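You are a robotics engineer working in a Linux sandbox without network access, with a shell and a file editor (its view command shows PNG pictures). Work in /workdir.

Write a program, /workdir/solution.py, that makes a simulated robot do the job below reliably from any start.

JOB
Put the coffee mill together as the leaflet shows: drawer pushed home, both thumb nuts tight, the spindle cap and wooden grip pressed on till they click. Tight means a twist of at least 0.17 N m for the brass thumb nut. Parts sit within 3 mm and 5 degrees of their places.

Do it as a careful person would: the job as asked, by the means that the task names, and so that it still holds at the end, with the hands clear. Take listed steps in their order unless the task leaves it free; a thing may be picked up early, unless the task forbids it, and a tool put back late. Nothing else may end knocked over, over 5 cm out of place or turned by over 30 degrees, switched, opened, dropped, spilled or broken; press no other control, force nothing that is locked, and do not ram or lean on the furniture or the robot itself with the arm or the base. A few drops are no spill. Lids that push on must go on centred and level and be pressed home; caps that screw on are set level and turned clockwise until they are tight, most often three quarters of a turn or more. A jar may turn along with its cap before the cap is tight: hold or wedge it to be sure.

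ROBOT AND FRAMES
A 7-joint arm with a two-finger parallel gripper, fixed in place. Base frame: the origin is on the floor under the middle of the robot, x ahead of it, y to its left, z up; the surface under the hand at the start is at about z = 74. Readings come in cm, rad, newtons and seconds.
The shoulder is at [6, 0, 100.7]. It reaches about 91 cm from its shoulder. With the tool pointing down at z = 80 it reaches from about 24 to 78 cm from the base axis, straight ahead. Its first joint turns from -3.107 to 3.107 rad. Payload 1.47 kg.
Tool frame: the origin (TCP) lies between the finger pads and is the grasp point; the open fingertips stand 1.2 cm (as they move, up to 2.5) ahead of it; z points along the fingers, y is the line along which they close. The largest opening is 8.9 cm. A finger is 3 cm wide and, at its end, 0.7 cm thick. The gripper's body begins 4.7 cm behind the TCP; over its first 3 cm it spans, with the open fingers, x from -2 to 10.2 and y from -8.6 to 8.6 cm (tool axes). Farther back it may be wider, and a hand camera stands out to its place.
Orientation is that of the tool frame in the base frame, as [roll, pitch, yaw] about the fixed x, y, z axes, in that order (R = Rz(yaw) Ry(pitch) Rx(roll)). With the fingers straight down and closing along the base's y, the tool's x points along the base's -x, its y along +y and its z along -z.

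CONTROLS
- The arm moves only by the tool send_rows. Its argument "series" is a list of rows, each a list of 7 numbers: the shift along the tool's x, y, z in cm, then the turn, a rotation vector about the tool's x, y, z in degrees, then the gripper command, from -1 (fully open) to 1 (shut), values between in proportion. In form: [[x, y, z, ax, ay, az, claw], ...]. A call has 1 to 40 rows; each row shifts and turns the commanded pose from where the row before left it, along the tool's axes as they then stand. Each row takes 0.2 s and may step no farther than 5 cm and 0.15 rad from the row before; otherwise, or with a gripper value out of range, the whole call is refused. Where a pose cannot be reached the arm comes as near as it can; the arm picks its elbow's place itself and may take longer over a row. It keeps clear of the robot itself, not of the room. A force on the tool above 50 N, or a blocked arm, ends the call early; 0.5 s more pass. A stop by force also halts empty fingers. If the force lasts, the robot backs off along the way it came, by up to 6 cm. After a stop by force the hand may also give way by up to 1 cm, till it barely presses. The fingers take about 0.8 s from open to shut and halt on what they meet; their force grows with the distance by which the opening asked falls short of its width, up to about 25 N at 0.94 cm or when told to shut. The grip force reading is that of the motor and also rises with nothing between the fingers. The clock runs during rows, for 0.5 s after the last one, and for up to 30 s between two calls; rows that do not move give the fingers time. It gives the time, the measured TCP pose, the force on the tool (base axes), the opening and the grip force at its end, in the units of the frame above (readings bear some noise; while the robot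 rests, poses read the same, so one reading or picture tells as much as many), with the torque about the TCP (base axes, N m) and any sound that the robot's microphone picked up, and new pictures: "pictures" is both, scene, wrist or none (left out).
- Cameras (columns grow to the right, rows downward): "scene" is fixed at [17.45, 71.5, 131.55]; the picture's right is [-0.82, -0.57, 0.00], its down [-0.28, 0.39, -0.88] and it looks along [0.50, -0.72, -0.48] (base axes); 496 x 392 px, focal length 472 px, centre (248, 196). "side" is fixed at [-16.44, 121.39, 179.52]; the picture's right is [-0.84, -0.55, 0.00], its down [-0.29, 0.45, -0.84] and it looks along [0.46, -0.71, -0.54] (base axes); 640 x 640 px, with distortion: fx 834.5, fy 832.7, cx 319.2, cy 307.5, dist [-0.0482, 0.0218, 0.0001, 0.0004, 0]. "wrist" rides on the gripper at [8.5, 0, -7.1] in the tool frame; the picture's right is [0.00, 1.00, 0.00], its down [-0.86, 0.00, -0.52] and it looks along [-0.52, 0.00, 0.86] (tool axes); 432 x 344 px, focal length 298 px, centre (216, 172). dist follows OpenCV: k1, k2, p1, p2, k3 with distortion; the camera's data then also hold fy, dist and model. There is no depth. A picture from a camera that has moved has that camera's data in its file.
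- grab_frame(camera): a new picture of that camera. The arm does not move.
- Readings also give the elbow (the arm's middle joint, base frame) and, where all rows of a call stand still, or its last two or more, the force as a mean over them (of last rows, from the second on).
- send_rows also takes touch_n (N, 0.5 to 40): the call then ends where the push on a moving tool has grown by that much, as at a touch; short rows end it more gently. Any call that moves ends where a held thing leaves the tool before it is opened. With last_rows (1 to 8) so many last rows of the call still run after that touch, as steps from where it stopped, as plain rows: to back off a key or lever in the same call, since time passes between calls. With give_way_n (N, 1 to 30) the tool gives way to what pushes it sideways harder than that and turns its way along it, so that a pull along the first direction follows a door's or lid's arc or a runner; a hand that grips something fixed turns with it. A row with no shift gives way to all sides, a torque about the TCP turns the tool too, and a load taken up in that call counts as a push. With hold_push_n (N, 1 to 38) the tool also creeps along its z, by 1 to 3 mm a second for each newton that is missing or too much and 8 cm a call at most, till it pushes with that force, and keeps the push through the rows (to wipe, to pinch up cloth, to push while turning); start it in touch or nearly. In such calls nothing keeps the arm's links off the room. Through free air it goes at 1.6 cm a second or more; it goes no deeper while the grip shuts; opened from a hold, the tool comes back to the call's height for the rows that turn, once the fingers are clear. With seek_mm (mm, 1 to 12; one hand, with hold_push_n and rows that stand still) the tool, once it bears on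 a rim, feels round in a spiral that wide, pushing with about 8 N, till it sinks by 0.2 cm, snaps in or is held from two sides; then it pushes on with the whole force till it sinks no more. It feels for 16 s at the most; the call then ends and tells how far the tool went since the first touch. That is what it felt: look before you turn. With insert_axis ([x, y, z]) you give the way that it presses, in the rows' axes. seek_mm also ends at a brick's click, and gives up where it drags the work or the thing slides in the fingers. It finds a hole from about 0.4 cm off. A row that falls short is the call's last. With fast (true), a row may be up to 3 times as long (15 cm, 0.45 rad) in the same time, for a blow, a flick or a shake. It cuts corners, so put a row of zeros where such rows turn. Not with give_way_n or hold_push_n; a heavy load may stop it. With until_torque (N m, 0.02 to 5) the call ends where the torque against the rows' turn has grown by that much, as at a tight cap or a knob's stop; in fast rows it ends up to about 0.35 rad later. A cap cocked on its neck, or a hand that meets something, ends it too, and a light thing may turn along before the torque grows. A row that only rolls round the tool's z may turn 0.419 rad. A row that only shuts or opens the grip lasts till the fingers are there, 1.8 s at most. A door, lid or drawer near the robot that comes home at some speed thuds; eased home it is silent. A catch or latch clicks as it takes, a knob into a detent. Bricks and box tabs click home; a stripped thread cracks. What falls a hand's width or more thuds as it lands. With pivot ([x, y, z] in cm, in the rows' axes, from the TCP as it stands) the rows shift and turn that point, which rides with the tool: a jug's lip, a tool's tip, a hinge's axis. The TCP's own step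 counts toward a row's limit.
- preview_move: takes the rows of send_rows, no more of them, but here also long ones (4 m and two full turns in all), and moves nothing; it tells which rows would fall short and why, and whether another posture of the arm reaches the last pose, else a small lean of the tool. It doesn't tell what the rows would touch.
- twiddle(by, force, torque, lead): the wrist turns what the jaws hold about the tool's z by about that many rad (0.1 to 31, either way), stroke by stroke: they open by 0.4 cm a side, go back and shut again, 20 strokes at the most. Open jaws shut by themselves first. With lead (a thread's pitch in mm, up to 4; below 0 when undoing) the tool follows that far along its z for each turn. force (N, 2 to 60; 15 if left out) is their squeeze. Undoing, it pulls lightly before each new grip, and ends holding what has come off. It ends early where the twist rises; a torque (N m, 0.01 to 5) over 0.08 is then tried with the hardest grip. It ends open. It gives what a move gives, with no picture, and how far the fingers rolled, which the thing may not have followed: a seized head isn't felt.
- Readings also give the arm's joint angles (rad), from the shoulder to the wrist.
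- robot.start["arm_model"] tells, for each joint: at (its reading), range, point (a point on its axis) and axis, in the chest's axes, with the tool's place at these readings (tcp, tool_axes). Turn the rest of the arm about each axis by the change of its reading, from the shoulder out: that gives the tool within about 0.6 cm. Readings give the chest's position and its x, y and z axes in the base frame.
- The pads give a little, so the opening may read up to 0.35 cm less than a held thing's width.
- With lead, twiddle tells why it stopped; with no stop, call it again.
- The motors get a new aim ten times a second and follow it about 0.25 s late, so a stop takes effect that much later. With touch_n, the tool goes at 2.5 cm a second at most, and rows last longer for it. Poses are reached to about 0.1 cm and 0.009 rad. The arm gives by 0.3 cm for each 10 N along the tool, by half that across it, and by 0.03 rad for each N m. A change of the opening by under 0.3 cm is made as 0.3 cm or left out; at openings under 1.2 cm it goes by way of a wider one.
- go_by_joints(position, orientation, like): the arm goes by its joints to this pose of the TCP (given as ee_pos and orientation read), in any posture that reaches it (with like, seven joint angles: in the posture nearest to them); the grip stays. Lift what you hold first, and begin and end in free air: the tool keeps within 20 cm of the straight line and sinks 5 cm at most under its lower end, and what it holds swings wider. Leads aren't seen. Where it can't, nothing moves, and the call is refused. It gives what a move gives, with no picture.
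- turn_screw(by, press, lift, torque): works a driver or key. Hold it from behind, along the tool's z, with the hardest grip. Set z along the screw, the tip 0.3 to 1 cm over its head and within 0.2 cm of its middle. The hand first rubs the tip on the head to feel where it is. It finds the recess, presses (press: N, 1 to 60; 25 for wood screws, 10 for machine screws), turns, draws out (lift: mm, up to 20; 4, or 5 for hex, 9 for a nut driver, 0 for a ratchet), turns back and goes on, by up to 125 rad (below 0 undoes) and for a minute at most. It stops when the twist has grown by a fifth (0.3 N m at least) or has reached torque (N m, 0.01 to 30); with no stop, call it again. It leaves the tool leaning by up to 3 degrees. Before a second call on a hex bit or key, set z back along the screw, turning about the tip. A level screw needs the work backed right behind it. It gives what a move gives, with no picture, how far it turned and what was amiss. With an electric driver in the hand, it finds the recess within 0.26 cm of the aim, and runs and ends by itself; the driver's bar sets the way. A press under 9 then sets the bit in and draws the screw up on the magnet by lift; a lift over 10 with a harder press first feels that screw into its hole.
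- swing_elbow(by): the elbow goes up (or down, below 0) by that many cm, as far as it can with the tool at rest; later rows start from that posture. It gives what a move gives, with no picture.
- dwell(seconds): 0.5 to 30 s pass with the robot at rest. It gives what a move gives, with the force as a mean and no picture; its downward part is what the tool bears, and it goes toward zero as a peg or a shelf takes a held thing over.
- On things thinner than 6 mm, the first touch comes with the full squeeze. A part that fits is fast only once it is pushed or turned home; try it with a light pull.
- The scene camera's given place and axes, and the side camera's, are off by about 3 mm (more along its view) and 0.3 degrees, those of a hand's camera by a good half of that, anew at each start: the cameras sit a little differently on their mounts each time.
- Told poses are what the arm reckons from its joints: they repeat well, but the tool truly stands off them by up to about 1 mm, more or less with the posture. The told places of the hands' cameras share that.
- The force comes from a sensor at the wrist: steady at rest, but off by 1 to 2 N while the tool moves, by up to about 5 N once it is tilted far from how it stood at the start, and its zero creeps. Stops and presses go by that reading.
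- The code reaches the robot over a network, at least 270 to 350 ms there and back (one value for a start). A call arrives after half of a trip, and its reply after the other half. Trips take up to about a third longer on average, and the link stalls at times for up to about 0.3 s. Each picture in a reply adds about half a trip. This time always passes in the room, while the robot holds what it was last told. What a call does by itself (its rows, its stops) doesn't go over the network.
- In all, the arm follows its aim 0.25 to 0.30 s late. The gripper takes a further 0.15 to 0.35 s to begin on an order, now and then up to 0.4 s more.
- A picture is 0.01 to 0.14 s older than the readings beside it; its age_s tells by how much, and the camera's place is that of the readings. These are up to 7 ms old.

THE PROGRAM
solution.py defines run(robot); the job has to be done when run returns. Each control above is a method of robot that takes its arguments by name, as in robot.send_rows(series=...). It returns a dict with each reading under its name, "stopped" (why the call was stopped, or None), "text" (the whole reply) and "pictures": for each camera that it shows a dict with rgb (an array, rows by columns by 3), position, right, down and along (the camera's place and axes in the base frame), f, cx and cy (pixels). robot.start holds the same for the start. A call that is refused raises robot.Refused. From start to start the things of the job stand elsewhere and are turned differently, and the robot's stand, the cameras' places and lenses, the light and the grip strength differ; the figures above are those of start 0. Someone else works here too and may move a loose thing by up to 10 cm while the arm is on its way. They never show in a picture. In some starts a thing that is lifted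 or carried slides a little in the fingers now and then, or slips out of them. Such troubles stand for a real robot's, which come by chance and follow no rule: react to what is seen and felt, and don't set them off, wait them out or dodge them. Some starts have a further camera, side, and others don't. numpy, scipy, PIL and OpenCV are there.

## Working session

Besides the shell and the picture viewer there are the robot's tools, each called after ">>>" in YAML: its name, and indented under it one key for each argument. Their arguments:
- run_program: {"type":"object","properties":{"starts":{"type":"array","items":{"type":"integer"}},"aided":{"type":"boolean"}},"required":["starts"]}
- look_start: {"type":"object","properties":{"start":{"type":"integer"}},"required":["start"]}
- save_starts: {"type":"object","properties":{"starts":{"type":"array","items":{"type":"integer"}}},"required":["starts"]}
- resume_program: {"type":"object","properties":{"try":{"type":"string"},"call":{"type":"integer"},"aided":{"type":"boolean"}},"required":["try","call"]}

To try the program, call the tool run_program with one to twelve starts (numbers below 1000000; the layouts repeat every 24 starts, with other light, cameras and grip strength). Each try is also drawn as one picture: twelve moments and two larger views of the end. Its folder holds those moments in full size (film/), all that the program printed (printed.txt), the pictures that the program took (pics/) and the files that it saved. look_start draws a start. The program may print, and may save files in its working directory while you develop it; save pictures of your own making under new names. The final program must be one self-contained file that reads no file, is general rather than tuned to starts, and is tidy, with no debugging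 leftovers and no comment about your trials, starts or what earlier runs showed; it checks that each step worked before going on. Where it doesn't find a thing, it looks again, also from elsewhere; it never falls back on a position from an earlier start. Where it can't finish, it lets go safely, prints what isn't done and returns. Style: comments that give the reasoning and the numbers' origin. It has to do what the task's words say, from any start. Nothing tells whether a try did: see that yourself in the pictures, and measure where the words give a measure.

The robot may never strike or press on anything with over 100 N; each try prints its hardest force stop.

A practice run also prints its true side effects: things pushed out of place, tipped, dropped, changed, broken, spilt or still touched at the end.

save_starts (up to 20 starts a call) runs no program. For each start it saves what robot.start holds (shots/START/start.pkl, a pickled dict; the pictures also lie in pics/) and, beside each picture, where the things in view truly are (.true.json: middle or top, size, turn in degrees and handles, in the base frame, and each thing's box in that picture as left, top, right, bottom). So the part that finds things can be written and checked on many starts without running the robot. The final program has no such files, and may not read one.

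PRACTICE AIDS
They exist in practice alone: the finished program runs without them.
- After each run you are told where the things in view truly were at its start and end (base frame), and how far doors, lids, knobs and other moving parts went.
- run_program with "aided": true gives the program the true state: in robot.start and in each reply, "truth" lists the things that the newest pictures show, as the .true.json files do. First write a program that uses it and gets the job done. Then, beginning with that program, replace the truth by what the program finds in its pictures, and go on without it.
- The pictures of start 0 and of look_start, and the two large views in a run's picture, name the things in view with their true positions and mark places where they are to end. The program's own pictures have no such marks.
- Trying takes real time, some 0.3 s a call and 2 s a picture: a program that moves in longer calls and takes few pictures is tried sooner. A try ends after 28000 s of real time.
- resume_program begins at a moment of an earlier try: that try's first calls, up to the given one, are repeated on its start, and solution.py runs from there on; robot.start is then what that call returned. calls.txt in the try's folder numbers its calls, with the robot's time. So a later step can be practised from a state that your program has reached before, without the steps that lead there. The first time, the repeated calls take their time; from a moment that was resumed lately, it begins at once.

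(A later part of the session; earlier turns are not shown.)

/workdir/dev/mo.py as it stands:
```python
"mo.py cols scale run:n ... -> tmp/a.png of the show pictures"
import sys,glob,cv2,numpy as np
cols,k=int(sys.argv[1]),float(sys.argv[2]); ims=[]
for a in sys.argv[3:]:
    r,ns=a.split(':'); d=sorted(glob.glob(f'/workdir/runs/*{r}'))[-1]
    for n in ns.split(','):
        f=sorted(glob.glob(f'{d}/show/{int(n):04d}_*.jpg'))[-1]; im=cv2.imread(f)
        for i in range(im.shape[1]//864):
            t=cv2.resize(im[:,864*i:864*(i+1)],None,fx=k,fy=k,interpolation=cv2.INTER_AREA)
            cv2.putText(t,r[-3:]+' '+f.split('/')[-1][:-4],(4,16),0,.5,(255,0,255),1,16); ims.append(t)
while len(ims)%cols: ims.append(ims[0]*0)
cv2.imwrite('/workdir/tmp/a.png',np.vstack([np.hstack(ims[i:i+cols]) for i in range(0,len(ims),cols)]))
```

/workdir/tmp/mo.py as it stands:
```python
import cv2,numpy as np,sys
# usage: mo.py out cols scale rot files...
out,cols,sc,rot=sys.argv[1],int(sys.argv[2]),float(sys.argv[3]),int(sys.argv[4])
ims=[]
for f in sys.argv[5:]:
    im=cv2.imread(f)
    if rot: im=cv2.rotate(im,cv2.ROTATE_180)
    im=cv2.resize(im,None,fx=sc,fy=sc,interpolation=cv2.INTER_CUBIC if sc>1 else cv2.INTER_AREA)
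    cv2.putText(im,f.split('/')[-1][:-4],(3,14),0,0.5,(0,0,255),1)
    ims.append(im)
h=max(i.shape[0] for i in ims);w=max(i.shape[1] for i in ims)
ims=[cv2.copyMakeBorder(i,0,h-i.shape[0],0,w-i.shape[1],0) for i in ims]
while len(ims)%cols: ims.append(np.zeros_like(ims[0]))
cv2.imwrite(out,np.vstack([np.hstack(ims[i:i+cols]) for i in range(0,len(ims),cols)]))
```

>>> run_program:
  starts: [203,206,213,209,210,211,227,230,237,196,199,215]
  aided: true

```text
start 203: the program ran to its end; ended at 2087 s after 1098 calls; force stops 0; side effects: none; picture: runs/040_start203/film.png
truly, at the start (base frame, cm): coffee mill middle [72.9, -3.9, 81.9], turned 5.0 degrees; ring burr middle [75.7, 9.2, 76.1], turned 96.0 degrees; mill spindle middle [69.5, 10.5, 81.4], turned -90.0 degrees; coil spring middle [62.8, 38.7, 75.0], turned -161.0 degrees; spring collar middle [63.0, 14.5, 75.8], turned -90.0 degrees; bean hopper middle [78.3, 27.8, 76.9], turned 89.0 degrees; brass pillar middle [76.3, 16.9, 77.1], turned 161.0 degrees; hopper lid middle [75.1, -26.2, 75.9], turned -90.0 degrees; brass pillar middle [71.5, 15.5, 77.1], turned 82.0 degrees; hopper lid middle [65.6, -26.0, 75.9], turned -74.0 degrees; iron bridge middle [51.0, 21.0, 76.0], turned -90.0 degrees; bearing bush middle [47.2, 32.2, 75.0], turned -68.0 degrees; setting wheel middle [56.5, 13.0, 75.8], turned -90.0 degrees; fibre washer middle [52.0, -24.0, 75.7], turned -90.0 degrees; crank handle middle [58.5, -26.0, 76.4], turned -90.0 degrees; mill drawer middle [63.2, -38.7, 77.2], turned -89.0 degrees
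truly, at the end (base frame, cm): coffee mill middle [55.7, -6.4, 81.9], turned -90.0 degrees; ring burr middle [55.9, -6.3, 83.1], turned 33.0 degrees; mill spindle middle [56.0, -6.4, 86.7], turned -91.0 degrees; coil spring middle [55.9, -6.3, 85.4], turned 87.0 degrees; spring collar middle [55.9, -6.4, 86.8], turned -148.0 degrees; bean hopper middle [56.0, -6.3, 85.5], turned 69.0 degrees; brass pillar middle [56.0, -13.2, 85.3], turned -131.0 degrees; hopper lid middle [52.7, -6.3, 88.4], turned 90.0 degrees; brass pillar middle [55.9, 0.5, 85.3], turned 101.0 degrees; hopper lid middle [59.3, -6.1, 88.4], turned -90.0 degrees; iron bridge middle [56.0, -6.4, 88.1], turned 90.0 degrees; bearing bush middle [56.0, -6.4, 88.5], turned -145.0 degrees; setting wheel middle [56.1, -6.4, 89.7], turned -122.0 degrees; fibre washer middle [56.0, -6.4, 90.3], turned -56.0 degrees; crank handle middle [56.0, -10.6, 91.9], turned -91.0 degrees; mill drawer middle [53.5, -6.4, 77.6], turned -90.0 degrees
Trying again: the fingers can't get at the grip
Trying again: the fingers can't get at the grip
Trying again: the fingers can't get at the grip
Trying again: the fingers can't get at the grip
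Trying again: the fingers can't get at the grip
Trying again: the fingers can't get at the grip
Trying again: the fingers can't get at the grip
Trying again: the fingers can't get at the grip
Trying again: the fingers can't get at the grip
Trying again: the fingers can't get at the grip
Trying again: the fingers can't get at the grip
Stopped: the grip did not get into its place.  Not done: grip

start 206: the program ran to its end; ended at 1937 s after 1036 calls; force stops 0; side effects: none; picture: runs/040_start206/film.png
truly, at the start (base frame, cm): coffee mill middle [63.3, -15.1, 81.9], turned 176.0 degrees; ring burr middle [73.1, 9.0, 76.1], turned 149.0 degrees; mill spindle middle [69.5, 0.5, 81.4], turned -90.0 degrees; coil spring middle [82.0, 6.7, 75.0], turned -165.0 degrees; spring collar middle [63.0, 4.5, 75.8], turned -90.0 degrees; bean hopper middle [77.0, 25.1, 76.7], turned -151.0 degrees; brass pillar middle [65.7, 11.3, 77.1], turned -56.0 degrees; hopper lid middle [75.1, -36.2, 75.9], turned -90.0 degrees; brass pillar middle [73.1, 2.1, 77.1], turned 25.0 degrees; hopper lid middle [67.3, -36.2, 75.9], turned -90.0 degrees; iron bridge middle [51.0, 11.0, 76.0], turned -90.0 degrees; bearing bush middle [52.5, 30.0, 74.7], turned 175.0 degrees; setting wheel middle [56.5, 3.0, 75.8], turned -90.0 degrees; fibre washer middle [52.0, -34.0, 75.7], turned -90.0 degrees; crank handle middle [58.8, -33.8, 76.4], turned -104.0 degrees; mill drawer middle [68.3, -58.3, 77.0], turned 13.0 degrees
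truly, at the end (base frame, cm): coffee mill middle [55.6, -16.1, 81.9], turned -97.0 degrees; ring burr middle [55.8, -16.1, 83.1], turned 117.0 degrees; mill spindle middle [55.8, -16.1, 86.6], turned -99.0 degrees; coil spring middle [55.8, -16.0, 85.4], turned -171.0 degrees; spring collar middle [55.9, -16.1, 86.8], turned -117.0 degrees; bean hopper middle [55.9, -16.0, 85.5], turned -166.0 degrees; brass pillar middle [54.8, -22.8, 85.3], turned -101.0 degrees; hopper lid middle [52.5, -15.5, 88.4], turned 82.0 degrees; brass pillar middle [56.7, -9.3, 85.3], turned -6.0 degrees; hopper lid middle [59.1, -16.3, 88.4], turned -98.0 degrees; iron bridge middle [55.8, -16.1, 88.1], turned 82.0 degrees; bearing bush middle [55.8, -16.1, 88.5], turned 120.0 degrees; setting wheel middle [55.8, -16.0, 89.7], turned -120.0 degrees; fibre washer middle [55.8, -16.0, 90.3], turned -75.0 degrees; crank handle middle [55.2, -20.2, 91.9], turned -99.0 degrees; mill drawer middle [53.5, -15.7, 77.6], turned -97.0 degrees
Trying again: the cap slipped out of the fingers
The mill is put together.

start 213: the program ran to its end; ended at 1698 s after 911 calls; force stops 0; side effects: none; picture: runs/040_start213/film.png
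truly, at the start (base frame, cm): coffee mill middle [68.2, -4.2, 81.9], turned -88.0 degrees; ring burr middle [67.6, 43.5, 75.3], turned 142.0 degrees; mill spindle middle [69.5, 10.5, 81.4], turned -90.0 degrees; coil spring middle [69.2, 17.6, 75.8], turned -163.0 degrees; spring collar middle [63.0, 14.5, 75.8], turned -90.0 degrees; bean hopper middle [81.0, 32.4, 76.5], turned -87.0 degrees; brass pillar middle [77.0, 19.4, 77.1], turned -103.0 degrees; hopper lid middle [75.1, -26.2, 75.9], turned -90.0 degrees; brass pillar middle [74.2, 8.6, 77.1], turned 91.0 degrees; hopper lid middle [67.3, -26.2, 75.9], turned -90.0 degrees; iron bridge middle [51.0, 21.0, 76.0], turned -90.0 degrees; bearing bush middle [56.0, 31.6, 75.5], turned -93.0 degrees; setting wheel middle [56.5, 13.0, 75.8], turned -90.0 degrees; fibre washer middle [52.0, -24.0, 75.7], turned -90.0 degrees; crank handle middle [58.5, -26.0, 76.4], turned -90.0 degrees; mill drawer middle [70.0, -45.2, 77.2], turned -21.0 degrees
truly, at the end (base frame, cm): coffee mill middle [55.6, -6.0, 81.9], turned -89.0 degrees; ring burr middle [55.8, -6.0, 83.1], turned 117.0 degrees; mill spindle middle [55.8, -6.0, 86.7], turned -149.0 degrees; coil spring middle [55.7, -6.1, 85.4], turned 127.0 degrees; spring collar middle [55.8, -6.0, 86.8], turned -128.0 degrees; bean hopper middle [55.8, -5.9, 85.5], turned -86.0 degrees; brass pillar middle [56.0, -12.8, 85.3], turned -7.0 degrees; hopper lid middle [52.6, -6.0, 88.4], turned 91.0 degrees; brass pillar middle [55.7, 0.8, 85.3], turned 47.0 degrees; hopper lid middle [59.2, -5.8, 88.4], turned -89.0 degrees; iron bridge middle [55.9, -6.1, 88.1], turned 91.0 degrees; bearing bush middle [55.8, -6.0, 88.5], turned -146.0 degrees; setting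 wheel middle [55.8, -6.0, 89.7], turned -124.0 degrees; fibre washer middle [55.8, -6.0, 90.3], turned -91.0 degrees; crank handle middle [55.8, -10.2, 91.9], turned -89.0 degrees; mill drawer middle [53.5, -6.0, 77.6], turned -89.0 degrees
The mill is put together.

start 209: the program ran to its end; ended at 1909 s after 1001 calls; force stops 0; side effects: none; picture: runs/040_start209/film.png
truly, at the start (base frame, cm): coffee mill middle [67.3, -17.4, 81.9], turned 89.0 degrees; ring burr middle [68.6, 8.1, 76.1], turned 71.0 degrees; mill spindle middle [69.5, 0.5, 81.4], turned -90.0 degrees; coil spring middle [65.1, -3.5, 75.0], turned -156.0 degrees; spring collar middle [63.0, 4.5, 75.8], turned -90.0 degrees; bean hopper middle [78.2, 20.8, 76.9], turned 114.0 degrees; brass pillar middle [61.7, 17.2, 77.1], turned 164.0 degrees; hopper lid middle [75.1, -36.2, 75.9], turned -90.0 degrees; brass pillar middle [65.3, 29.7, 76.3], turned 25.0 degrees; hopper lid middle [67.3, -36.2, 75.9], turned -90.0 degrees; iron bridge middle [51.0, 11.0, 76.0], turned -90.0 degrees; bearing bush middle [54.1, 28.8, 74.7], turned -151.0 degrees; setting wheel middle [56.5, 3.0, 75.8], turned -90.0 degrees; fibre washer middle [52.0, -34.0, 75.7], turned -90.0 degrees; crank handle middle [61.8, -33.9, 76.4], turned 95.0 degrees; mill drawer middle [68.6, -52.9, 77.2], turned 96.0 degrees
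truly, at the end (base frame, cm): coffee mill middle [55.8, -16.4, 81.9], turned -86.0 degrees; ring burr middle [55.9, -16.4, 83.1], turned 71.0 degrees; mill spindle middle [56.0, -16.4, 86.7], turned -87.0 degrees; coil spring middle [56.0, -16.3, 85.4], turned -62.0 degrees; spring collar middle [56.1, -16.4, 86.8], turned -87.0 degrees; bean hopper middle [55.9, -16.4, 85.5], turned 83.0 degrees; brass pillar middle [55.4, -9.6, 85.3], turned 110.0 degrees; hopper lid middle [52.6, -16.7, 88.4], turned 94.0 degrees; brass pillar middle [56.5, -23.1, 85.3], turned -37.0 degrees; hopper lid middle [59.3, -16.3, 88.4], turned -86.0 degrees; iron bridge middle [55.9, -16.4, 88.1], turned 94.0 degrees; bearing bush middle [56.0, -16.4, 88.5], turned 94.0 degrees; setting wheel middle [56.0, -16.4, 89.7], turned -99.0 degrees; fibre washer middle [56.0, -16.3, 90.3], turned -70.0 degrees; crank handle middle [56.3, -20.5, 91.9], turned -87.0 degrees; mill drawer middle [53.6, -16.5, 77.6], turned -86.0 degrees
The mill is put together.

start 210: the program ran to its end; ended at 10 s after 9 calls; force stops 0; side effects: none; picture: runs/040_start210/film.png
truly, at the start (base frame, cm): coffee mill middle [65.0, -15.0, 81.9], turned -159.0 degrees; ring burr middle [75.9, 7.7, 76.1], turned -162.0 degrees; mill spindle middle [69.5, 0.5, 81.4], turned -90.0 degrees; coil spring middle [62.6, -0.5, 75.8], turned -107.0 degrees; spring collar middle [63.0, 4.5, 75.8], turned -90.0 degrees; bean hopper middle [76.5, 22.7, 76.9], turned 48.0 degrees; brass pillar middle [65.2, 33.5, 76.3], turned 110.0 degrees; hopper lid middle [75.1, -36.2, 75.9], turned -90.0 degrees; brass pillar middle [64.4, 28.4, 76.3], turned -98.0 degrees; hopper lid middle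 [67.3, -36.2, 75.9], turned -90.0 degrees; iron bridge middle [51.0, 11.0, 76.0], turned -90.0 degrees; bearing bush middle [56.3, 30.8, 74.7], turned 162.0 degrees; setting wheel middle [56.5, 3.0, 75.8], turned -90.0 degrees; fibre washer middle [52.0, -34.0, 75.7], turned -90.0 degrees; crank handle middle [59.9, -36.0, 76.4], turned -99.0 degrees; mill drawer middle [70.5, -50.2, 77.2], turned -90.0 degrees
truly, at the end (base frame, cm): coffee mill middle [65.0, -15.0, 81.9], turned -159.0 degrees; ring burr middle [75.9, 7.7, 76.1], turned -162.0 degrees; mill spindle middle [69.5, 0.5, 81.4], turned -90.0 degrees; coil spring middle [62.6, -0.5, 75.8], turned -107.0 degrees; spring collar middle [63.0, 4.5, 75.8], turned -90.0 degrees; bean hopper middle [76.5, 22.7, 76.9], turned 48.0 degrees; brass pillar middle [65.2, 33.5, 76.3], turned 110.0 degrees; hopper lid middle [75.1, -36.2, 75.9], turned -90.0 degrees; brass pillar middle [64.4, 28.4, 76.3], turned -98.0 degrees; hopper lid middle [67.3, -36.2, 75.9], turned -90.0 degrees; iron bridge middle [51.0, 11.0, 76.0], turned -90.0 degrees; bearing bush middle [56.3, 30.8, 74.7], turned 162.0 degrees; setting wheel middle [56.5, 3.0, 75.8], turned -90.0 degrees; fibre washer middle [52.0, -34.0, 75.7], turned -90.0 degrees; crank handle middle [59.9, -36.0, 76.4], turned -99.0 degrees; mill drawer middle [70.5, -50.2, 77.2], turned -90.0 degrees
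Stopped: go_by_joints was refused: it found no way there; nothing moved.  Not done: drawer, burr, spindle, spring, collar, pillar, pillar, hopper, bridge, bush, nut, nut, lid, lid, wheel, washer, crank, cap, grip

start 211: the program ran to its end; ended at 1785 s after 916 calls; force stops 0; side effects: none; picture: runs/040_start211/film.png
truly, at the start (base frame, cm): coffee mill middle [59.6, 4.1, 81.9], turned -93.0 degrees; ring burr middle [75.9, 14.1, 75.3], turned 127.0 degrees; mill spindle middle [69.5, 20.5, 81.4], turned -90.0 degrees; coil spring middle [62.3, 43.0, 75.8], turned 91.0 degrees; spring collar middle [63.0, 24.5, 75.8], turned -90.0 degrees; bean hopper middle [72.9, 42.4, 76.9], turned -80.0 degrees; brass pillar middle [66.6, 16.3, 76.3], turned 89.0 degrees; hopper lid middle [75.1, -16.2, 75.9], turned -90.0 degrees; brass pillar middle [62.3, 50.8, 76.3], turned 74.0 degrees; hopper lid middle [64.4, -13.2, 75.9], turned -82.0 degrees; iron bridge middle [51.0, 31.0, 76.0], turned -90.0 degrees; bearing bush middle [49.2, 42.6, 75.5], turned -78.0 degrees; setting wheel middle [56.5, 23.0, 75.8], turned -90.0 degrees; fibre washer middle [52.0, -14.0, 75.7], turned -90.0 degrees; crank handle middle [58.5, -16.0, 76.4], turned -90.0 degrees; mill drawer middle [69.8, -31.9, 77.2], turned -81.0 degrees
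truly, at the end (base frame, cm): coffee mill middle [55.6, 4.1, 81.9], turned -91.0 degrees; ring burr middle [55.9, 4.0, 83.1], turned 125.0 degrees; mill spindle middle [55.8, 4.0, 86.7], turned -92.0 degrees; coil spring middle [55.7, 4.0, 85.4], turned -174.0 degrees; spring collar middle [55.8, 4.0, 86.8], turned -44.0 degrees; bean hopper middle [55.9, 3.9, 85.5], turned -118.0 degrees; brass pillar middle [56.0, 10.8, 85.3], turned 101.0 degrees; hopper lid middle [52.4, 3.9, 88.4], turned 89.0 degrees; brass pillar middle [55.7, -2.8, 85.3], turned 30.0 degrees; hopper lid middle [59.0, 3.9, 88.4], turned -91.0 degrees; iron bridge middle [55.7, 4.0, 88.1], turned -91.0 degrees; bearing bush middle [55.8, 4.0, 88.5], turned -125.0 degrees; setting wheel middle [55.8, 4.0, 89.7], turned -92.0 degrees; fibre washer middle [55.8, 4.0, 90.3], turned -54.0 degrees; crank handle middle [55.7, -0.2, 91.9], turned -91.0 degrees; mill drawer middle [53.5, 4.1, 77.6], turned -91.0 degrees
Trying again: the crank slipped out of the fingers
The mill is put together.

start 227: the program ran to its end; ended at 2271 s after 1174 calls; force stops 0; side effects: none; picture: runs/040_start227/film.png
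truly, at the start (base frame, cm): coffee mill middle [72.9, -3.9, 81.9], turned 5.0 degrees; ring burr middle [75.7, 9.2, 76.1], turned 96.0 degrees; mill spindle middle [69.5, 10.5, 81.4], turned -90.0 degrees; coil spring middle [62.8, 38.7, 75.0], turned -161.0 degrees; spring collar middle [63.0, 14.5, 75.8], turned -90.0 degrees; bean hopper middle [78.3, 27.8, 76.9], turned 89.0 degrees; brass pillar middle [76.3, 16.9, 77.1], turned 161.0 degrees; hopper lid middle [75.1, -26.2, 75.9], turned -90.0 degrees; brass pillar middle [71.5, 15.5, 77.1], turned 82.0 degrees; hopper lid middle [65.6, -26.0, 75.9], turned -74.0 degrees; iron bridge middle [51.0, 21.0, 76.0], turned -90.0 degrees; bearing bush middle [47.2, 32.2, 75.0], turned -68.0 degrees; setting wheel middle [56.5, 13.0, 75.8], turned -90.0 degrees; fibre washer middle [52.0, -24.0, 75.7], turned -90.0 degrees; crank handle middle [58.5, -26.0, 76.4], turned -90.0 degrees; mill drawer middle [63.2, -38.7, 77.2], turned -89.0 degrees
truly, at the end (base frame, cm): coffee mill middle [56.0, -5.5, 81.9], turned -83.0 degrees; ring burr middle [56.1, -5.5, 83.1], turned 32.0 degrees; mill spindle middle [56.1, -5.5, 86.7], turned -151.0 degrees; coil spring middle [56.0, -5.4, 85.4], turned 52.0 degrees; spring collar middle [56.0, -5.5, 86.8], turned -143.0 degrees; bean hopper middle [56.1, -5.6, 85.5], turned 3.0 degrees; brass pillar middle [57.0, -12.3, 85.3], turned -110.0 degrees; hopper lid middle [52.9, -6.0, 88.4], turned 96.0 degrees; brass pillar middle [55.3, 1.2, 85.3], turned 54.0 degrees; hopper lid middle [59.4, -5.3, 88.4], turned -84.0 degrees; iron bridge middle [56.1, -5.5, 88.1], turned 96.0 degrees; bearing bush middle [56.1, -5.5, 88.5], turned -160.0 degrees; setting wheel middle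 [56.1, -5.5, 89.7], turned -125.0 degrees; fibre washer middle [56.1, -5.5, 90.3], turned -79.0 degrees; crank handle middle [56.0, -9.7, 91.9], turned -91.0 degrees; mill drawer middle [53.8, -5.7, 77.6], turned -83.0 degrees
Trying again: the fingers closed to 0.0 cm on the drawer, not to 1.0
Trying again: the drawer slipped out of the fingers
Trying again: the bush has slid too far in the fingers
Trying again: the fingers can't get at the grip
Trying again: the fingers can't get at the grip
Trying again: the fingers can't get at the grip
Trying again: the fingers can't get at the grip
Trying again: the fingers can't get at the grip
Trying again: the fingers can't get at the grip
Trying again: the fingers can't get at the grip
Trying again: the fingers can't get at the grip
Trying again: the fingers can't get at the grip
Trying again: the fingers can't get at the grip
Stopped: the grip did not get into its place.  Not done: grip

start 230: the program ran to its end; ended at 2002 s after 1052 calls; force stops 0; side effects: none; picture: runs/040_start230/film.png
truly, at the start (base frame, cm): coffee mill middle [63.3, -15.0, 81.9], turned 176.0 degrees; ring burr middle [73.1, 9.0, 76.1], turned 149.0 degrees; mill spindle middle [69.5, 0.5, 81.4], turned -90.0 degrees; coil spring middle [82.0, 6.7, 75.0], turned -165.0 degrees; spring collar middle [63.0, 4.5, 75.8], turned -90.0 degrees; bean hopper middle [77.0, 25.1, 76.7], turned -151.0 degrees; brass pillar middle [65.7, 11.3, 77.1], turned -56.0 degrees; hopper lid middle [75.1, -36.2, 75.9], turned -90.0 degrees; brass pillar middle [73.1, 2.1, 77.1], turned 25.0 degrees; hopper lid middle [67.3, -36.2, 75.9], turned -90.0 degrees; iron bridge middle [51.0, 11.0, 76.0], turned -90.0 degrees; bearing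 bush middle [52.4, 30.0, 74.7], turned 175.0 degrees; setting wheel middle [56.5, 3.0, 75.8], turned -90.0 degrees; fibre washer middle [52.0, -34.0, 75.7], turned -90.0 degrees; crank handle middle [58.8, -33.8, 76.4], turned -104.0 degrees; mill drawer middle [68.3, -58.2, 77.0], turned 13.0 degrees
truly, at the end (base frame, cm): coffee mill middle [55.8, -15.9, 81.9], turned -93.0 degrees; ring burr middle [56.0, -16.0, 83.1], turned 105.0 degrees; mill spindle middle [56.0, -15.9, 86.7], turned -94.0 degrees; coil spring middle [55.9, -15.9, 85.4], turned -172.0 degrees; spring collar middle [56.0, -16.0, 86.8], turned -150.0 degrees; bean hopper middle [56.0, -16.0, 85.5], turned -167.0 degrees; brass pillar middle [55.6, -22.7, 85.3], turned -104.0 degrees; hopper lid middle [52.7, -15.8, 88.4], turned 87.0 degrees; brass pillar middle [56.3, -9.2, 85.3], turned -5.0 degrees; hopper lid middle [59.3, -16.2, 88.4], turned -93.0 degrees; iron bridge middle [56.0, -15.9, 88.1], turned 87.0 degrees; bearing bush middle [56.0, -15.9, 88.5], turned 126.0 degrees; setting wheel middle [56.0, -15.9, 89.7], turned -120.0 degrees; fibre washer middle [56.0, -15.9, 90.3], turned -89.0 degrees; crank handle middle [55.7, -20.0, 91.9], turned -94.0 degrees; mill drawer middle [53.6, -15.8, 77.6], turned -93.0 degrees
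Trying again: the nut slipped out of the fingers
Trying again: the lid slipped out of the fingers
The mill is put together.

start 237: the program ran to its end; ended at 1856 s after 959 calls; force stops 0; side effects: none; picture: runs/040_start237/film.png
truly, at the start (base frame, cm): coffee mill middle [68.2, -4.2, 81.9], turned -88.0 degrees; ring burr middle [67.6, 43.5, 75.3], turned 142.0 degrees; mill spindle middle [69.5, 10.5, 81.4], turned -90.0 degrees; coil spring middle [69.2, 17.6, 75.8], turned -163.0 degrees; spring collar middle [63.0, 14.5, 75.8], turned -90.0 degrees; bean hopper middle [81.0, 32.4, 76.5], turned -87.0 degrees; brass pillar middle [77.0, 19.4, 77.1], turned -103.0 degrees; hopper lid middle [75.1, -26.2, 75.9], turned -90.0 degrees; brass pillar middle [74.2, 8.6, 77.1], turned 91.0 degrees; hopper lid middle [67.3, -26.2, 75.9], turned -90.0 degrees; iron bridge middle [51.0, 21.0, 76.0], turned -90.0 degrees; bearing bush middle [56.0, 31.6, 75.5], turned -93.0 degrees; setting wheel middle [56.5, 13.0, 75.8], turned -90.0 degrees; fibre washer middle [52.0, -24.0, 75.7], turned -90.0 degrees; crank handle middle [58.5, -26.0, 76.4], turned -90.0 degrees; mill drawer middle [70.0, -45.2, 77.2], turned -21.0 degrees
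truly, at the end (base frame, cm): coffee mill middle [55.6, -5.9, 81.9], turned -89.0 degrees; ring burr middle [55.9, -5.9, 83.1], turned 109.0 degrees; mill spindle middle [55.8, -5.9, 86.7], turned -90.0 degrees; coil spring middle [55.9, -5.8, 85.4], turned -152.0 degrees; spring collar middle [55.8, -5.9, 86.8], turned -71.0 degrees; bean hopper middle [55.9, -5.9, 85.5], turned -89.0 degrees; brass pillar middle [56.1, -12.7, 85.3], turned -6.0 degrees; hopper lid middle [52.5, -5.9, 88.4], turned 91.0 degrees; brass pillar middle [55.7, 0.9, 85.3], turned 51.0 degrees; hopper lid middle [59.1, -5.8, 88.4], turned -88.0 degrees; iron bridge middle [55.8, -6.0, 88.1], turned 91.0 degrees; bearing bush middle [55.8, -5.9, 88.5], turned -144.0 degrees; setting wheel middle [55.8, -5.9, 89.7], turned -100.0 degrees; fibre washer middle [55.8, -5.9, 90.3], turned -55.0 degrees; crank handle middle [55.8, -10.1, 91.9], turned -90.0 degrees; mill drawer middle [53.5, -6.1, 77.6], turned -89.0 degrees
Trying again: the spring slipped out of the fingers
The mill is put together.

start 196: the program ran to its end; ended at 1914 s after 992 calls; force stops 0; side effects: none; picture: runs/040_start196/film.png
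truly, at the start (base frame, cm): coffee mill middle [59.0, -15.0, 81.9], turned 173.0 degrees; ring burr middle [81.5, 22.1, 75.3], turned 179.0 degrees; mill spindle middle [69.5, 0.5, 81.4], turned -90.0 degrees; coil spring middle [74.6, -0.6, 75.8], turned 63.0 degrees; spring collar middle [63.0, 4.5, 75.8], turned -90.0 degrees; bean hopper middle [70.8, 15.5, 76.9], turned -72.0 degrees; brass pillar middle [61.5, 1.0, 77.1], turned -67.0 degrees; hopper lid middle [75.1, -36.2, 75.9], turned -90.0 degrees; brass pillar middle [62.0, 28.0, 74.8], turned -180.0 degrees; hopper lid middle [67.3, -36.2, 75.9], turned -90.0 degrees; iron bridge middle [51.0, 11.0, 76.0], turned -90.0 degrees; bearing bush middle [56.6, 15.4, 75.5], turned 129.0 degrees; setting wheel middle [56.5, 3.0, 75.8], turned -90.0 degrees; fibre washer middle [52.0, -34.0, 75.7], turned -90.0 degrees; crank handle middle [58.5, -36.0, 76.4], turned -90.0 degrees; mill drawer middle [64.0, -54.3, 77.2], turned 115.0 degrees
truly, at the end (base frame, cm): coffee mill middle [55.8, -15.9, 81.9], turned -93.0 degrees; ring burr middle [55.9, -15.9, 83.1], turned 163.0 degrees; mill spindle middle [56.0, -16.0, 86.7], turned -94.0 degrees; coil spring middle [56.0, -15.9, 85.4], turned -35.0 degrees; spring collar middle [56.0, -15.9, 86.8], turned -138.0 degrees; bean hopper middle [55.8, -16.0, 85.5], turned -143.0 degrees; brass pillar middle [56.3, -9.2, 85.3], turned -82.0 degrees; hopper lid middle [52.6, -15.9, 88.4], turned 86.0 degrees; brass pillar middle [55.6, -22.8, 85.3], turned -88.0 degrees; hopper lid middle [59.2, -16.2, 88.4], turned -94.0 degrees; iron bridge middle [55.9, -16.0, 88.1], turned 86.0 degrees; bearing bush middle [56.0, -15.9, 88.5], turned 8.0 degrees; setting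 wheel middle [56.0, -15.9, 89.7], turned -119.0 degrees; fibre washer middle [56.0, -15.9, 90.3], turned -76.0 degrees; crank handle middle [55.7, -20.1, 91.9], turned -94.0 degrees; mill drawer middle [53.6, -15.7, 77.6], turned -93.0 degrees
Trying again: the fingers closed to 0.0 cm on the spring, not to 1.6
The mill is put together.

start 199: the program ran to its end; ended at 1742 s after 977 calls; force stops 0; side effects: none; picture: runs/040_start199/film.png
truly, at the start (base frame, cm): coffee mill middle [70.8, -9.5, 81.9], turned -177.0 degrees; ring burr middle [62.2, 22.0, 76.1], turned 15.0 degrees; mill spindle middle [69.5, 5.5, 81.4], turned -90.0 degrees; coil spring middle [61.9, 36.4, 75.0], turned -152.0 degrees; spring collar middle [63.0, 9.5, 75.8], turned -90.0 degrees; bean hopper middle [72.3, 22.8, 76.9], turned -90.0 degrees; brass pillar middle [69.4, 1.3, 76.3], turned -19.0 degrees; hopper lid middle [75.1, -31.2, 75.9], turned -90.0 degrees; brass pillar middle [81.6, 22.3, 76.3], turned -170.0 degrees; hopper lid middle [67.3, -31.2, 75.9], turned -90.0 degrees; iron bridge middle [51.0, 16.0, 76.0], turned -90.0 degrees; bearing bush middle [55.2, 34.6, 74.7], turned 19.0 degrees; setting wheel middle [56.5, 8.0, 75.8], turned -90.0 degrees; fibre washer middle [52.0, -29.0, 75.7], turned -90.0 degrees; crank handle middle [59.0, -28.2, 76.4], turned -94.0 degrees; mill drawer middle [70.2, -51.2, 77.2], turned -77.0 degrees
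truly, at the end (base frame, cm): coffee mill middle [56.0, -11.1, 81.9], turned -89.0 degrees; ring burr middle [56.2, -11.2, 83.1], turned -9.0 degrees; mill spindle middle [56.3, -11.3, 86.7], turned -151.0 degrees; coil spring middle [56.4, -11.2, 85.4], turned -156.0 degrees; spring collar middle [56.3, -11.2, 86.8], turned -137.0 degrees; bean hopper middle [56.1, -11.2, 85.5], turned -167.0 degrees; brass pillar middle [56.2, -4.3, 85.3], turned -46.0 degrees; hopper lid middle [52.9, -11.2, 88.4], turned 91.0 degrees; brass pillar middle [56.4, -17.9, 85.3], turned -7.0 degrees; hopper lid middle [59.5, -11.2, 88.4], turned -89.0 degrees; iron bridge middle [56.3, -11.2, 88.1], turned 91.0 degrees; bearing bush middle [56.3, -11.3, 88.5], turned -107.0 degrees; setting wheel middle [56.3, -11.3, 89.7], turned -118.0 degrees; fibre washer middle [56.3, -11.3, 90.3], turned -65.0 degrees; crank handle middle [56.3, -15.5, 91.9], turned -91.0 degrees; mill drawer middle [53.9, -11.2, 77.6], turned -89.0 degrees
The mill is put together.

start 215: the program ran to its end; ended at 2065 s after 1104 calls; force stops 0; side effects: none; picture: runs/040_start215/film.png
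truly, at the start (base frame, cm): coffee mill middle [65.2, 4.0, 81.9], turned 16.0 degrees; ring burr middle [75.4, 18.8, 76.1], turned 132.0 degrees; mill spindle middle [69.5, 20.5, 81.4], turned -90.0 degrees; coil spring middle [70.5, 29.4, 75.8], turned 166.0 degrees; spring collar middle [63.0, 24.5, 75.8], turned -90.0 degrees; bean hopper middle [71.3, 46.3, 76.6], turned 72.0 degrees; brass pillar middle [81.3, 34.3, 76.3], turned -136.0 degrees; hopper lid middle [73.7, -15.1, 75.9], turned -87.0 degrees; brass pillar middle [69.0, 24.5, 77.1], turned 131.0 degrees; hopper lid middle [64.0, -13.5, 75.9], turned -111.0 degrees; iron bridge middle [51.0, 31.0, 76.0], turned -90.0 degrees; bearing bush middle [59.9, 31.7, 75.5], turned 154.0 degrees; setting wheel middle [56.5, 23.0, 75.8], turned -90.0 degrees; fibre washer middle [50.5, -14.2, 75.7], turned -87.0 degrees; crank handle middle [56.4, -18.2, 76.4], turned -90.0 degrees; mill drawer middle [65.6, -36.3, 77.2], turned 96.0 degrees
truly, at the end (base frame, cm): coffee mill middle [55.6, 4.0, 81.9], turned -83.0 degrees; ring burr middle [55.9, 4.0, 83.1], turned 74.0 degrees; mill spindle middle [55.8, 4.0, 86.7], turned -84.0 degrees; coil spring middle [56.0, 4.1, 85.4], turned 82.0 degrees; spring collar middle [55.9, 4.0, 86.8], turned -80.0 degrees; bean hopper middle [55.9, 4.0, 85.5], turned 71.0 degrees; brass pillar middle [56.6, -2.7, 85.3], turned 33.0 degrees; hopper lid middle [52.5, 3.7, 88.4], turned 98.0 degrees; brass pillar middle [55.0, 10.8, 85.3], turned 158.0 degrees; hopper lid middle [59.1, 4.4, 88.4], turned -83.0 degrees; iron bridge middle [55.8, 4.0, 88.1], turned 97.0 degrees; bearing bush middle [55.8, 4.1, 88.5], turned 64.0 degrees; setting wheel middle [55.8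, 4.1, 89.7], turned -116.0 degrees; fibre washer middle [55.8, 4.1, 90.3], turned -48.0 degrees; crank handle middle [56.3, -0.1, 91.9], turned -84.0 degrees; mill drawer middle [53.5, 3.7, 77.6], turned -83.0 degrees
Trying again: the bridge slipped out of the fingers
The mill is put together.
```

```bash
cd /workdir; cat runs/040_start210/log.txt | cut -c1-220; cat runs/040_start210/calls.txt | cut -c1-330; echo; grep -n "===== grip" -A40 runs/040_start203/log.txt | cut -c1-200 | grep -v "glide\|route" | head -30; grep "rake" runs/040_start203/log.txt runs/040_start227/log.txt | cut -c1-200 | head -8; grep -h "END angle\|END cap" runs/040_*/log.txt
```

```text
   0.0 #0 REFUSED go_by_joints it found no way there; nothing moved
   0.0 #0 REFUSED go_by_joints it found no way there; nothing moved
   1.9 #1 REFUSED go_by_joints it found no way there; nothing moved
   3.4 #2 REFUSED go_by_joints it found no way there; nothing moved
   3.4 #2 route [ 41.99   0.   110.  ] 1
   9.6 #5 END cpu 0
1 1.9 s go_by_joints
2 3.4 s go_by_joints
3 6.1 s go_by_joints
4 8.5 s go_by_joints
5 9.6 s send_rows

914:1599.5 #870 ===== grip cpu 77
918-1608.2 #876 mill 0.67 moved [ 0.04 -0.  ] 0.0
919-1608.2 #876 guide crank [0.61] [ 0.21  0.13 19.08] [ 0.03  4.16 -0.91]
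922-1618.8 #883 confirm grip [0.65, 0.0, 0.65] [ 75.23 -53.31  75.01] 74
923-1618.8 #883 plan grip 24.0 None
924-1618.8 #883 rake grip [inf, -17.6, -18.0, -12.8] 3.5 [ 73.41 -53.37  77.32] 50 [-3.46  2.    0.  ]
927-1648.7 #889 nipped 0.0 [-2.4 -0.3  2. ]
928-1650.0 #890    ! send_rows stopped in row 3: the held thing left the tool; the commanded pose is now the measured one [] open 0.0
934-1670.0 #901 mill 0.67 moved [-0.01  0.02] 0.0
935-1670.0 #901 guide crank [0.64] [ 0.22  0.14 19.08] [ 0.02  3.92 -0.67]
938-1677.2 #906 confirm grip [0.0, 0.0, 0.16] [ 72.54 -53.04  76.05] 89
943-1693.3 #915 search grip [ 71.77 -51.31  75.01]
944-1693.3 #915 suspects grip [(0.67, array([ 77., -54.,  75.])), (0.38, array([ 53., -71.,  75.])), (0.33, array([ 97., -72.,  75.])), (0.26, array([ 86., -71.,  76.]))]
947-1702.8 #920 confirm grip [0.75, 0.0, 0.75] [ 77.1  -53.92  75.14] 75
948-1702.8 #920 plan grip 24.0 None
949-1702.8 #920 rake grip [inf, inf, inf, inf] 8.89 [ 76.26 -54.46  76.69] 50 [4. 0. 0.]
950-1702.8 #920 TROUBLE the fingers can't get at the grip
953-1724.5 #926 mill 0.63 moved [-0.01  0.02] -0.1
runs/040_start203/log.txt:1618.8 #883 rake grip [inf, -17.6, -18.0, -12.8] 3.5 [ 73.41 -53.37  77.32] 50 [-3.46  2.    0.  ]
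runs/040_start203/log.txt:1702.8 #920 rake grip [inf, inf, inf, inf] 8.89 [ 76.26 -54.46  76.69] 50 [4. 0. 0.]
runs/040_start203/log.txt:1738.5 #937 rake grip [inf, inf, inf, inf] 8.89 [ 76.25 -54.48  76.76] 50 [4. 0. 0.]
runs/040_start203/log.txt:1776.9 #954 rake grip [inf, inf, inf, inf] 8.89 [ 76.45 -54.18  76.55] 50 [4. 0. 0.]
runs/040_start203/log.txt:1810.3 #971 rake grip [inf, inf, inf, inf] 8.89 [ 76.29 -54.46  76.61] 50 [4. 0. 0.]
runs/040_start203/log.txt:1844.3 #988 rake grip [inf, inf, inf, inf] 8.89 [ 76.26 -54.43  76.71] 50 [4. 0. 0.]
runs/040_start203/log.txt:1879.3 #1005 rake grip [inf, inf, inf, inf] 8.89 [ 76.28 -54.34  76.63] 50 [4. 0. 0.]
runs/040_start203/log.txt:1913.9 #1022 rake grip [inf, inf, inf, inf] 8.89 [ 76.32 -54.4   76.68] 50 [4. 0. 0.]
1893.7 #982 END angle -0.8667875064029215 True
1907.5 #990 END cap off 0.68 [ 0.12  0.07 -0.06]
1724.3 #967 END angle -1.2211634972140495 True
1738.3 #975 END cap off 0.67 [ 0.27  0.08 -0.06]
1918.7 #1026 END angle -0.9563625477794655 True
1931.2 #1034 END cap off 0.65 [ 0.01  0.04 -0.03]
1886.9 #990 END angle -0.6978993085838702 True
1903.3 #999 END cap off 0.72 [ 0.11  0.08 -0.04]
1765.2 #906 END angle -0.3692603077474594 True
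1778.5 #914 END cap off 0.66 [ 0.15 -0.05 -0.07]
1680.6 #901 END angle -0.07057244399680972 True
1691.8 #909 END cap off 0.65 [ 0.01 -0.02 -0.  ]
2046.7 #1094 END angle -0.9019441294276368 True
2059.6 #1102 END cap off 0.7 [ 0.05  0.02 -0.02]
1982.3 #1042 END angle -0.9880387082870212 True
1995.7 #1050 END cap off 0.7 [ 0.03  0.05 -0.01]
1837.9 #949 END angle -1.2202190450700228 True
1850.4 #957 END cap off 0.7 [ 0.05 -0.07 -0.08]
```

>>> save_starts:
  starts: [210]

```text
shots/210: start.pkl, pics/000_scene.true.json, pics/000_wrist.true.json, pics/000_side.true.json
```

```bash
cd /workdir; sed -n 918,948p runs/040_start203/log.txt | cut -c1-230; grep -n "===== grip" -A34 runs/040_start227/log.txt | cut -c1-230; python dev/mo.py 2 0.8 040_start203:883 040_start203:920
```

```text
1608.2 #876 mill 0.67 moved [ 0.04 -0.  ] 0.0
1608.2 #876 guide crank [0.61] [ 0.21  0.13 19.08] [ 0.03  4.16 -0.91]
1608.2 #876 route [ 70.48 -51.61  80.52] 1
1612.4 #879 route [ 72.68 -49.01  80.52] 1
1618.8 #883 confirm grip [0.65, 0.0, 0.65] [ 75.23 -53.31  75.01] 74
1618.8 #883 plan grip 24.0 None
1618.8 #883 rake grip [inf, -17.6, -18.0, -12.8] 3.5 [ 73.41 -53.37  77.32] 50 [-3.46  2.    0.  ]
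1635.8 #884 route [ 69.09 -51.8   81.17] 1
1647.0 #888    glide 21 miss [ 0.12 -0.01  0.  ] [-0.21 -0.09 -0.33] after jump [0.03 0.02 0.08]
1648.7 #889 nipped 0.0 [-2.4 -0.3  2. ]
1650.0 #890    ! send_rows stopped in row 3: the held thing left the tool; the commanded pose is now the measured one [] open 0.0
1653.5 #891    glide 12 miss [0.08 0.06 0.05] [-0.08  0.19  0.14]
1656.5 #893    glide 2 miss [ 0.06  0.11 -0.16] [0.01 0.19 0.07]
1656.5 #893 route [ 58.84  -9.49 100.51] 1
1664.0 #897 route [ 57.53 -13.19 100.51] 1
1666.9 #899 route [ 53.66 -12.54 100.51] 1
1670.0 #901 mill 0.67 moved [-0.01  0.02] 0.0
1670.0 #901 guide crank [0.64] [ 0.22  0.14 19.08] [ 0.02  3.92 -0.67]
1670.0 #901 route [ 70.03 -48.26  81.15] 1
1674.7 #904 route [ 69.3  -46.99  80.03] 1
1677.2 #906 confirm grip [0.0, 0.0, 0.16] [ 72.54 -53.04  76.05] 89
1677.2 #906 route [ 67.44 -43.75  96.07] 1
1679.5 #908 route [ 60.32 -47.18  94.19] 1
1684.0 #911 route [ 69.34 -49.23  97.64] 1
1688.7 #913 route [ 65.65 -40.79  94.19] 1
1693.3 #915 search grip [ 71.77 -51.31  75.01]
1693.3 #915 suspects grip [(0.67, array([ 77., -54.,  75.])), (0.38, array([ 53., -71.,  75.])), (0.33, array([ 97., -72.,  75.])), (0.26, array([ 86., -71.,  76.]))]
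1693.3 #915 route [ 72.39 -52.14  80.21] 1
1701.1 #918 route [ 72.39 -52.14  80.21] 1
1702.8 #920 confirm grip [0.75, 0.0, 0.75] [ 77.1  -53.92  75.14] 75
1702.8 #920 plan grip 24.0 None
959:1764.8 #918 ===== grip cpu 104
960-1764.8 #918 route [ 57.13 -12.43 100.75] 1
961-1767.8 #920 route [ 59.6   -9.5  100.75] 1
962-1771.0 #922 route [ 57.15  -6.56 100.75] 1
963-1774.0 #924 mill 0.64 moved [-0.01 -0.04] 0.0
964-1774.0 #924 guide crank [0.59] [ 0.18 -0.16 19.08] [ 0.24  4.23 -7.43]
965-1774.0 #924 route [ 70.42 -51.62  80.45] 1
966-1779.1 #927 route [ 72.63 -48.98  80.45] 1
967-1786.3 #931 confirm grip [0.67, 0.0, 0.67] [ 75.18 -53.34  75.14] 74
968-1786.3 #931 plan grip 24.0 None
969-1786.3 #931 rake grip [inf, -18.0, -15.8, -12.9] 5.5 [ 73.2  -53.45  77.12] 60 [-3.46  2.    0.  ]
970-1804.5 #932 route [ 68.32 -51.67  80.12] 1
971-1817.6 #937    glide 21 miss [ 0.1  -0.   -0.01] [-0.05  0.1  -0.09] after jump [-0.01 -0.01  0.01]
972-1819.9 #938 nipped 2.71 [-2.5 -3.4 -1.7]
973-1823.6 #939    glide 14 miss [ 0.03  0.01 -0.13] [ 0.01  0.1  -0.06]
974-1826.7 #941    glide 2 miss [ 0.02 -0.01 -0.1 ] [-0.1   0.22 -0.06]
975-1826.7 #941 route [ 58.94  -9.73 100.52] 1
976-1834.3 #946 route [ 56.47 -12.66 100.52] 1
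977-1837.3 #948 route [ 53.16 -10.74 100.52] 1
978-1840.6 #950 mill 0.64 moved [-0.02  0.  ] 0.1
979-1840.6 #950 guide crank [0.63] [ 0.18 -0.14 19.08] [ 0.27  3.93 -7.5 ]
980-1840.6 #950 route [ 69.92 -48.25  81.24] 1
981-1845.8 #953 route [ 69.19 -46.99  80.1 ] 1
982-1848.5 #955 confirm grip [0.09, 0.0, 0.19] [ 74.86 -52.13  76.47] 164
983-1848.5 #955 route [ 67.33 -43.73  96.01] 1
984-1850.9 #957 route [ 60.36 -47.22  94.22] 1
985-1855.4 #960 route [ 69.21 -49.23  97.59] 1
986-1860.1 #962 route [ 65.67 -40.89  94.22] 1
987-1864.7 #964 search grip [ 71.71 -51.34  75.14]
988-1864.7 #964 suspects grip [(0.62, array([ 76., -54.,  75.])), (0.2, array([ 61., -49.,  75.])), (0.18, array([ 71., -48.,  77.])), (0.18, array([ 71., -69.,  76.]))]
989-1864.7 #964 route [ 71.04 -52.16  80.29] 1
990-1871.8 #967 route [ 73.25 -49.52  80.29] 1
991-1878.1 #971 confirm grip [0.65, 0.0, 0.66] [ 75.82 -53.91  75.12] 74
992-1878.1 #971 plan grip 24.0 None
993-1878.1 #971 rake grip [inf, inf, inf, inf] 8.89 [ 75.53 -54.77  76.66] 50 [4. 0. 0.]
```

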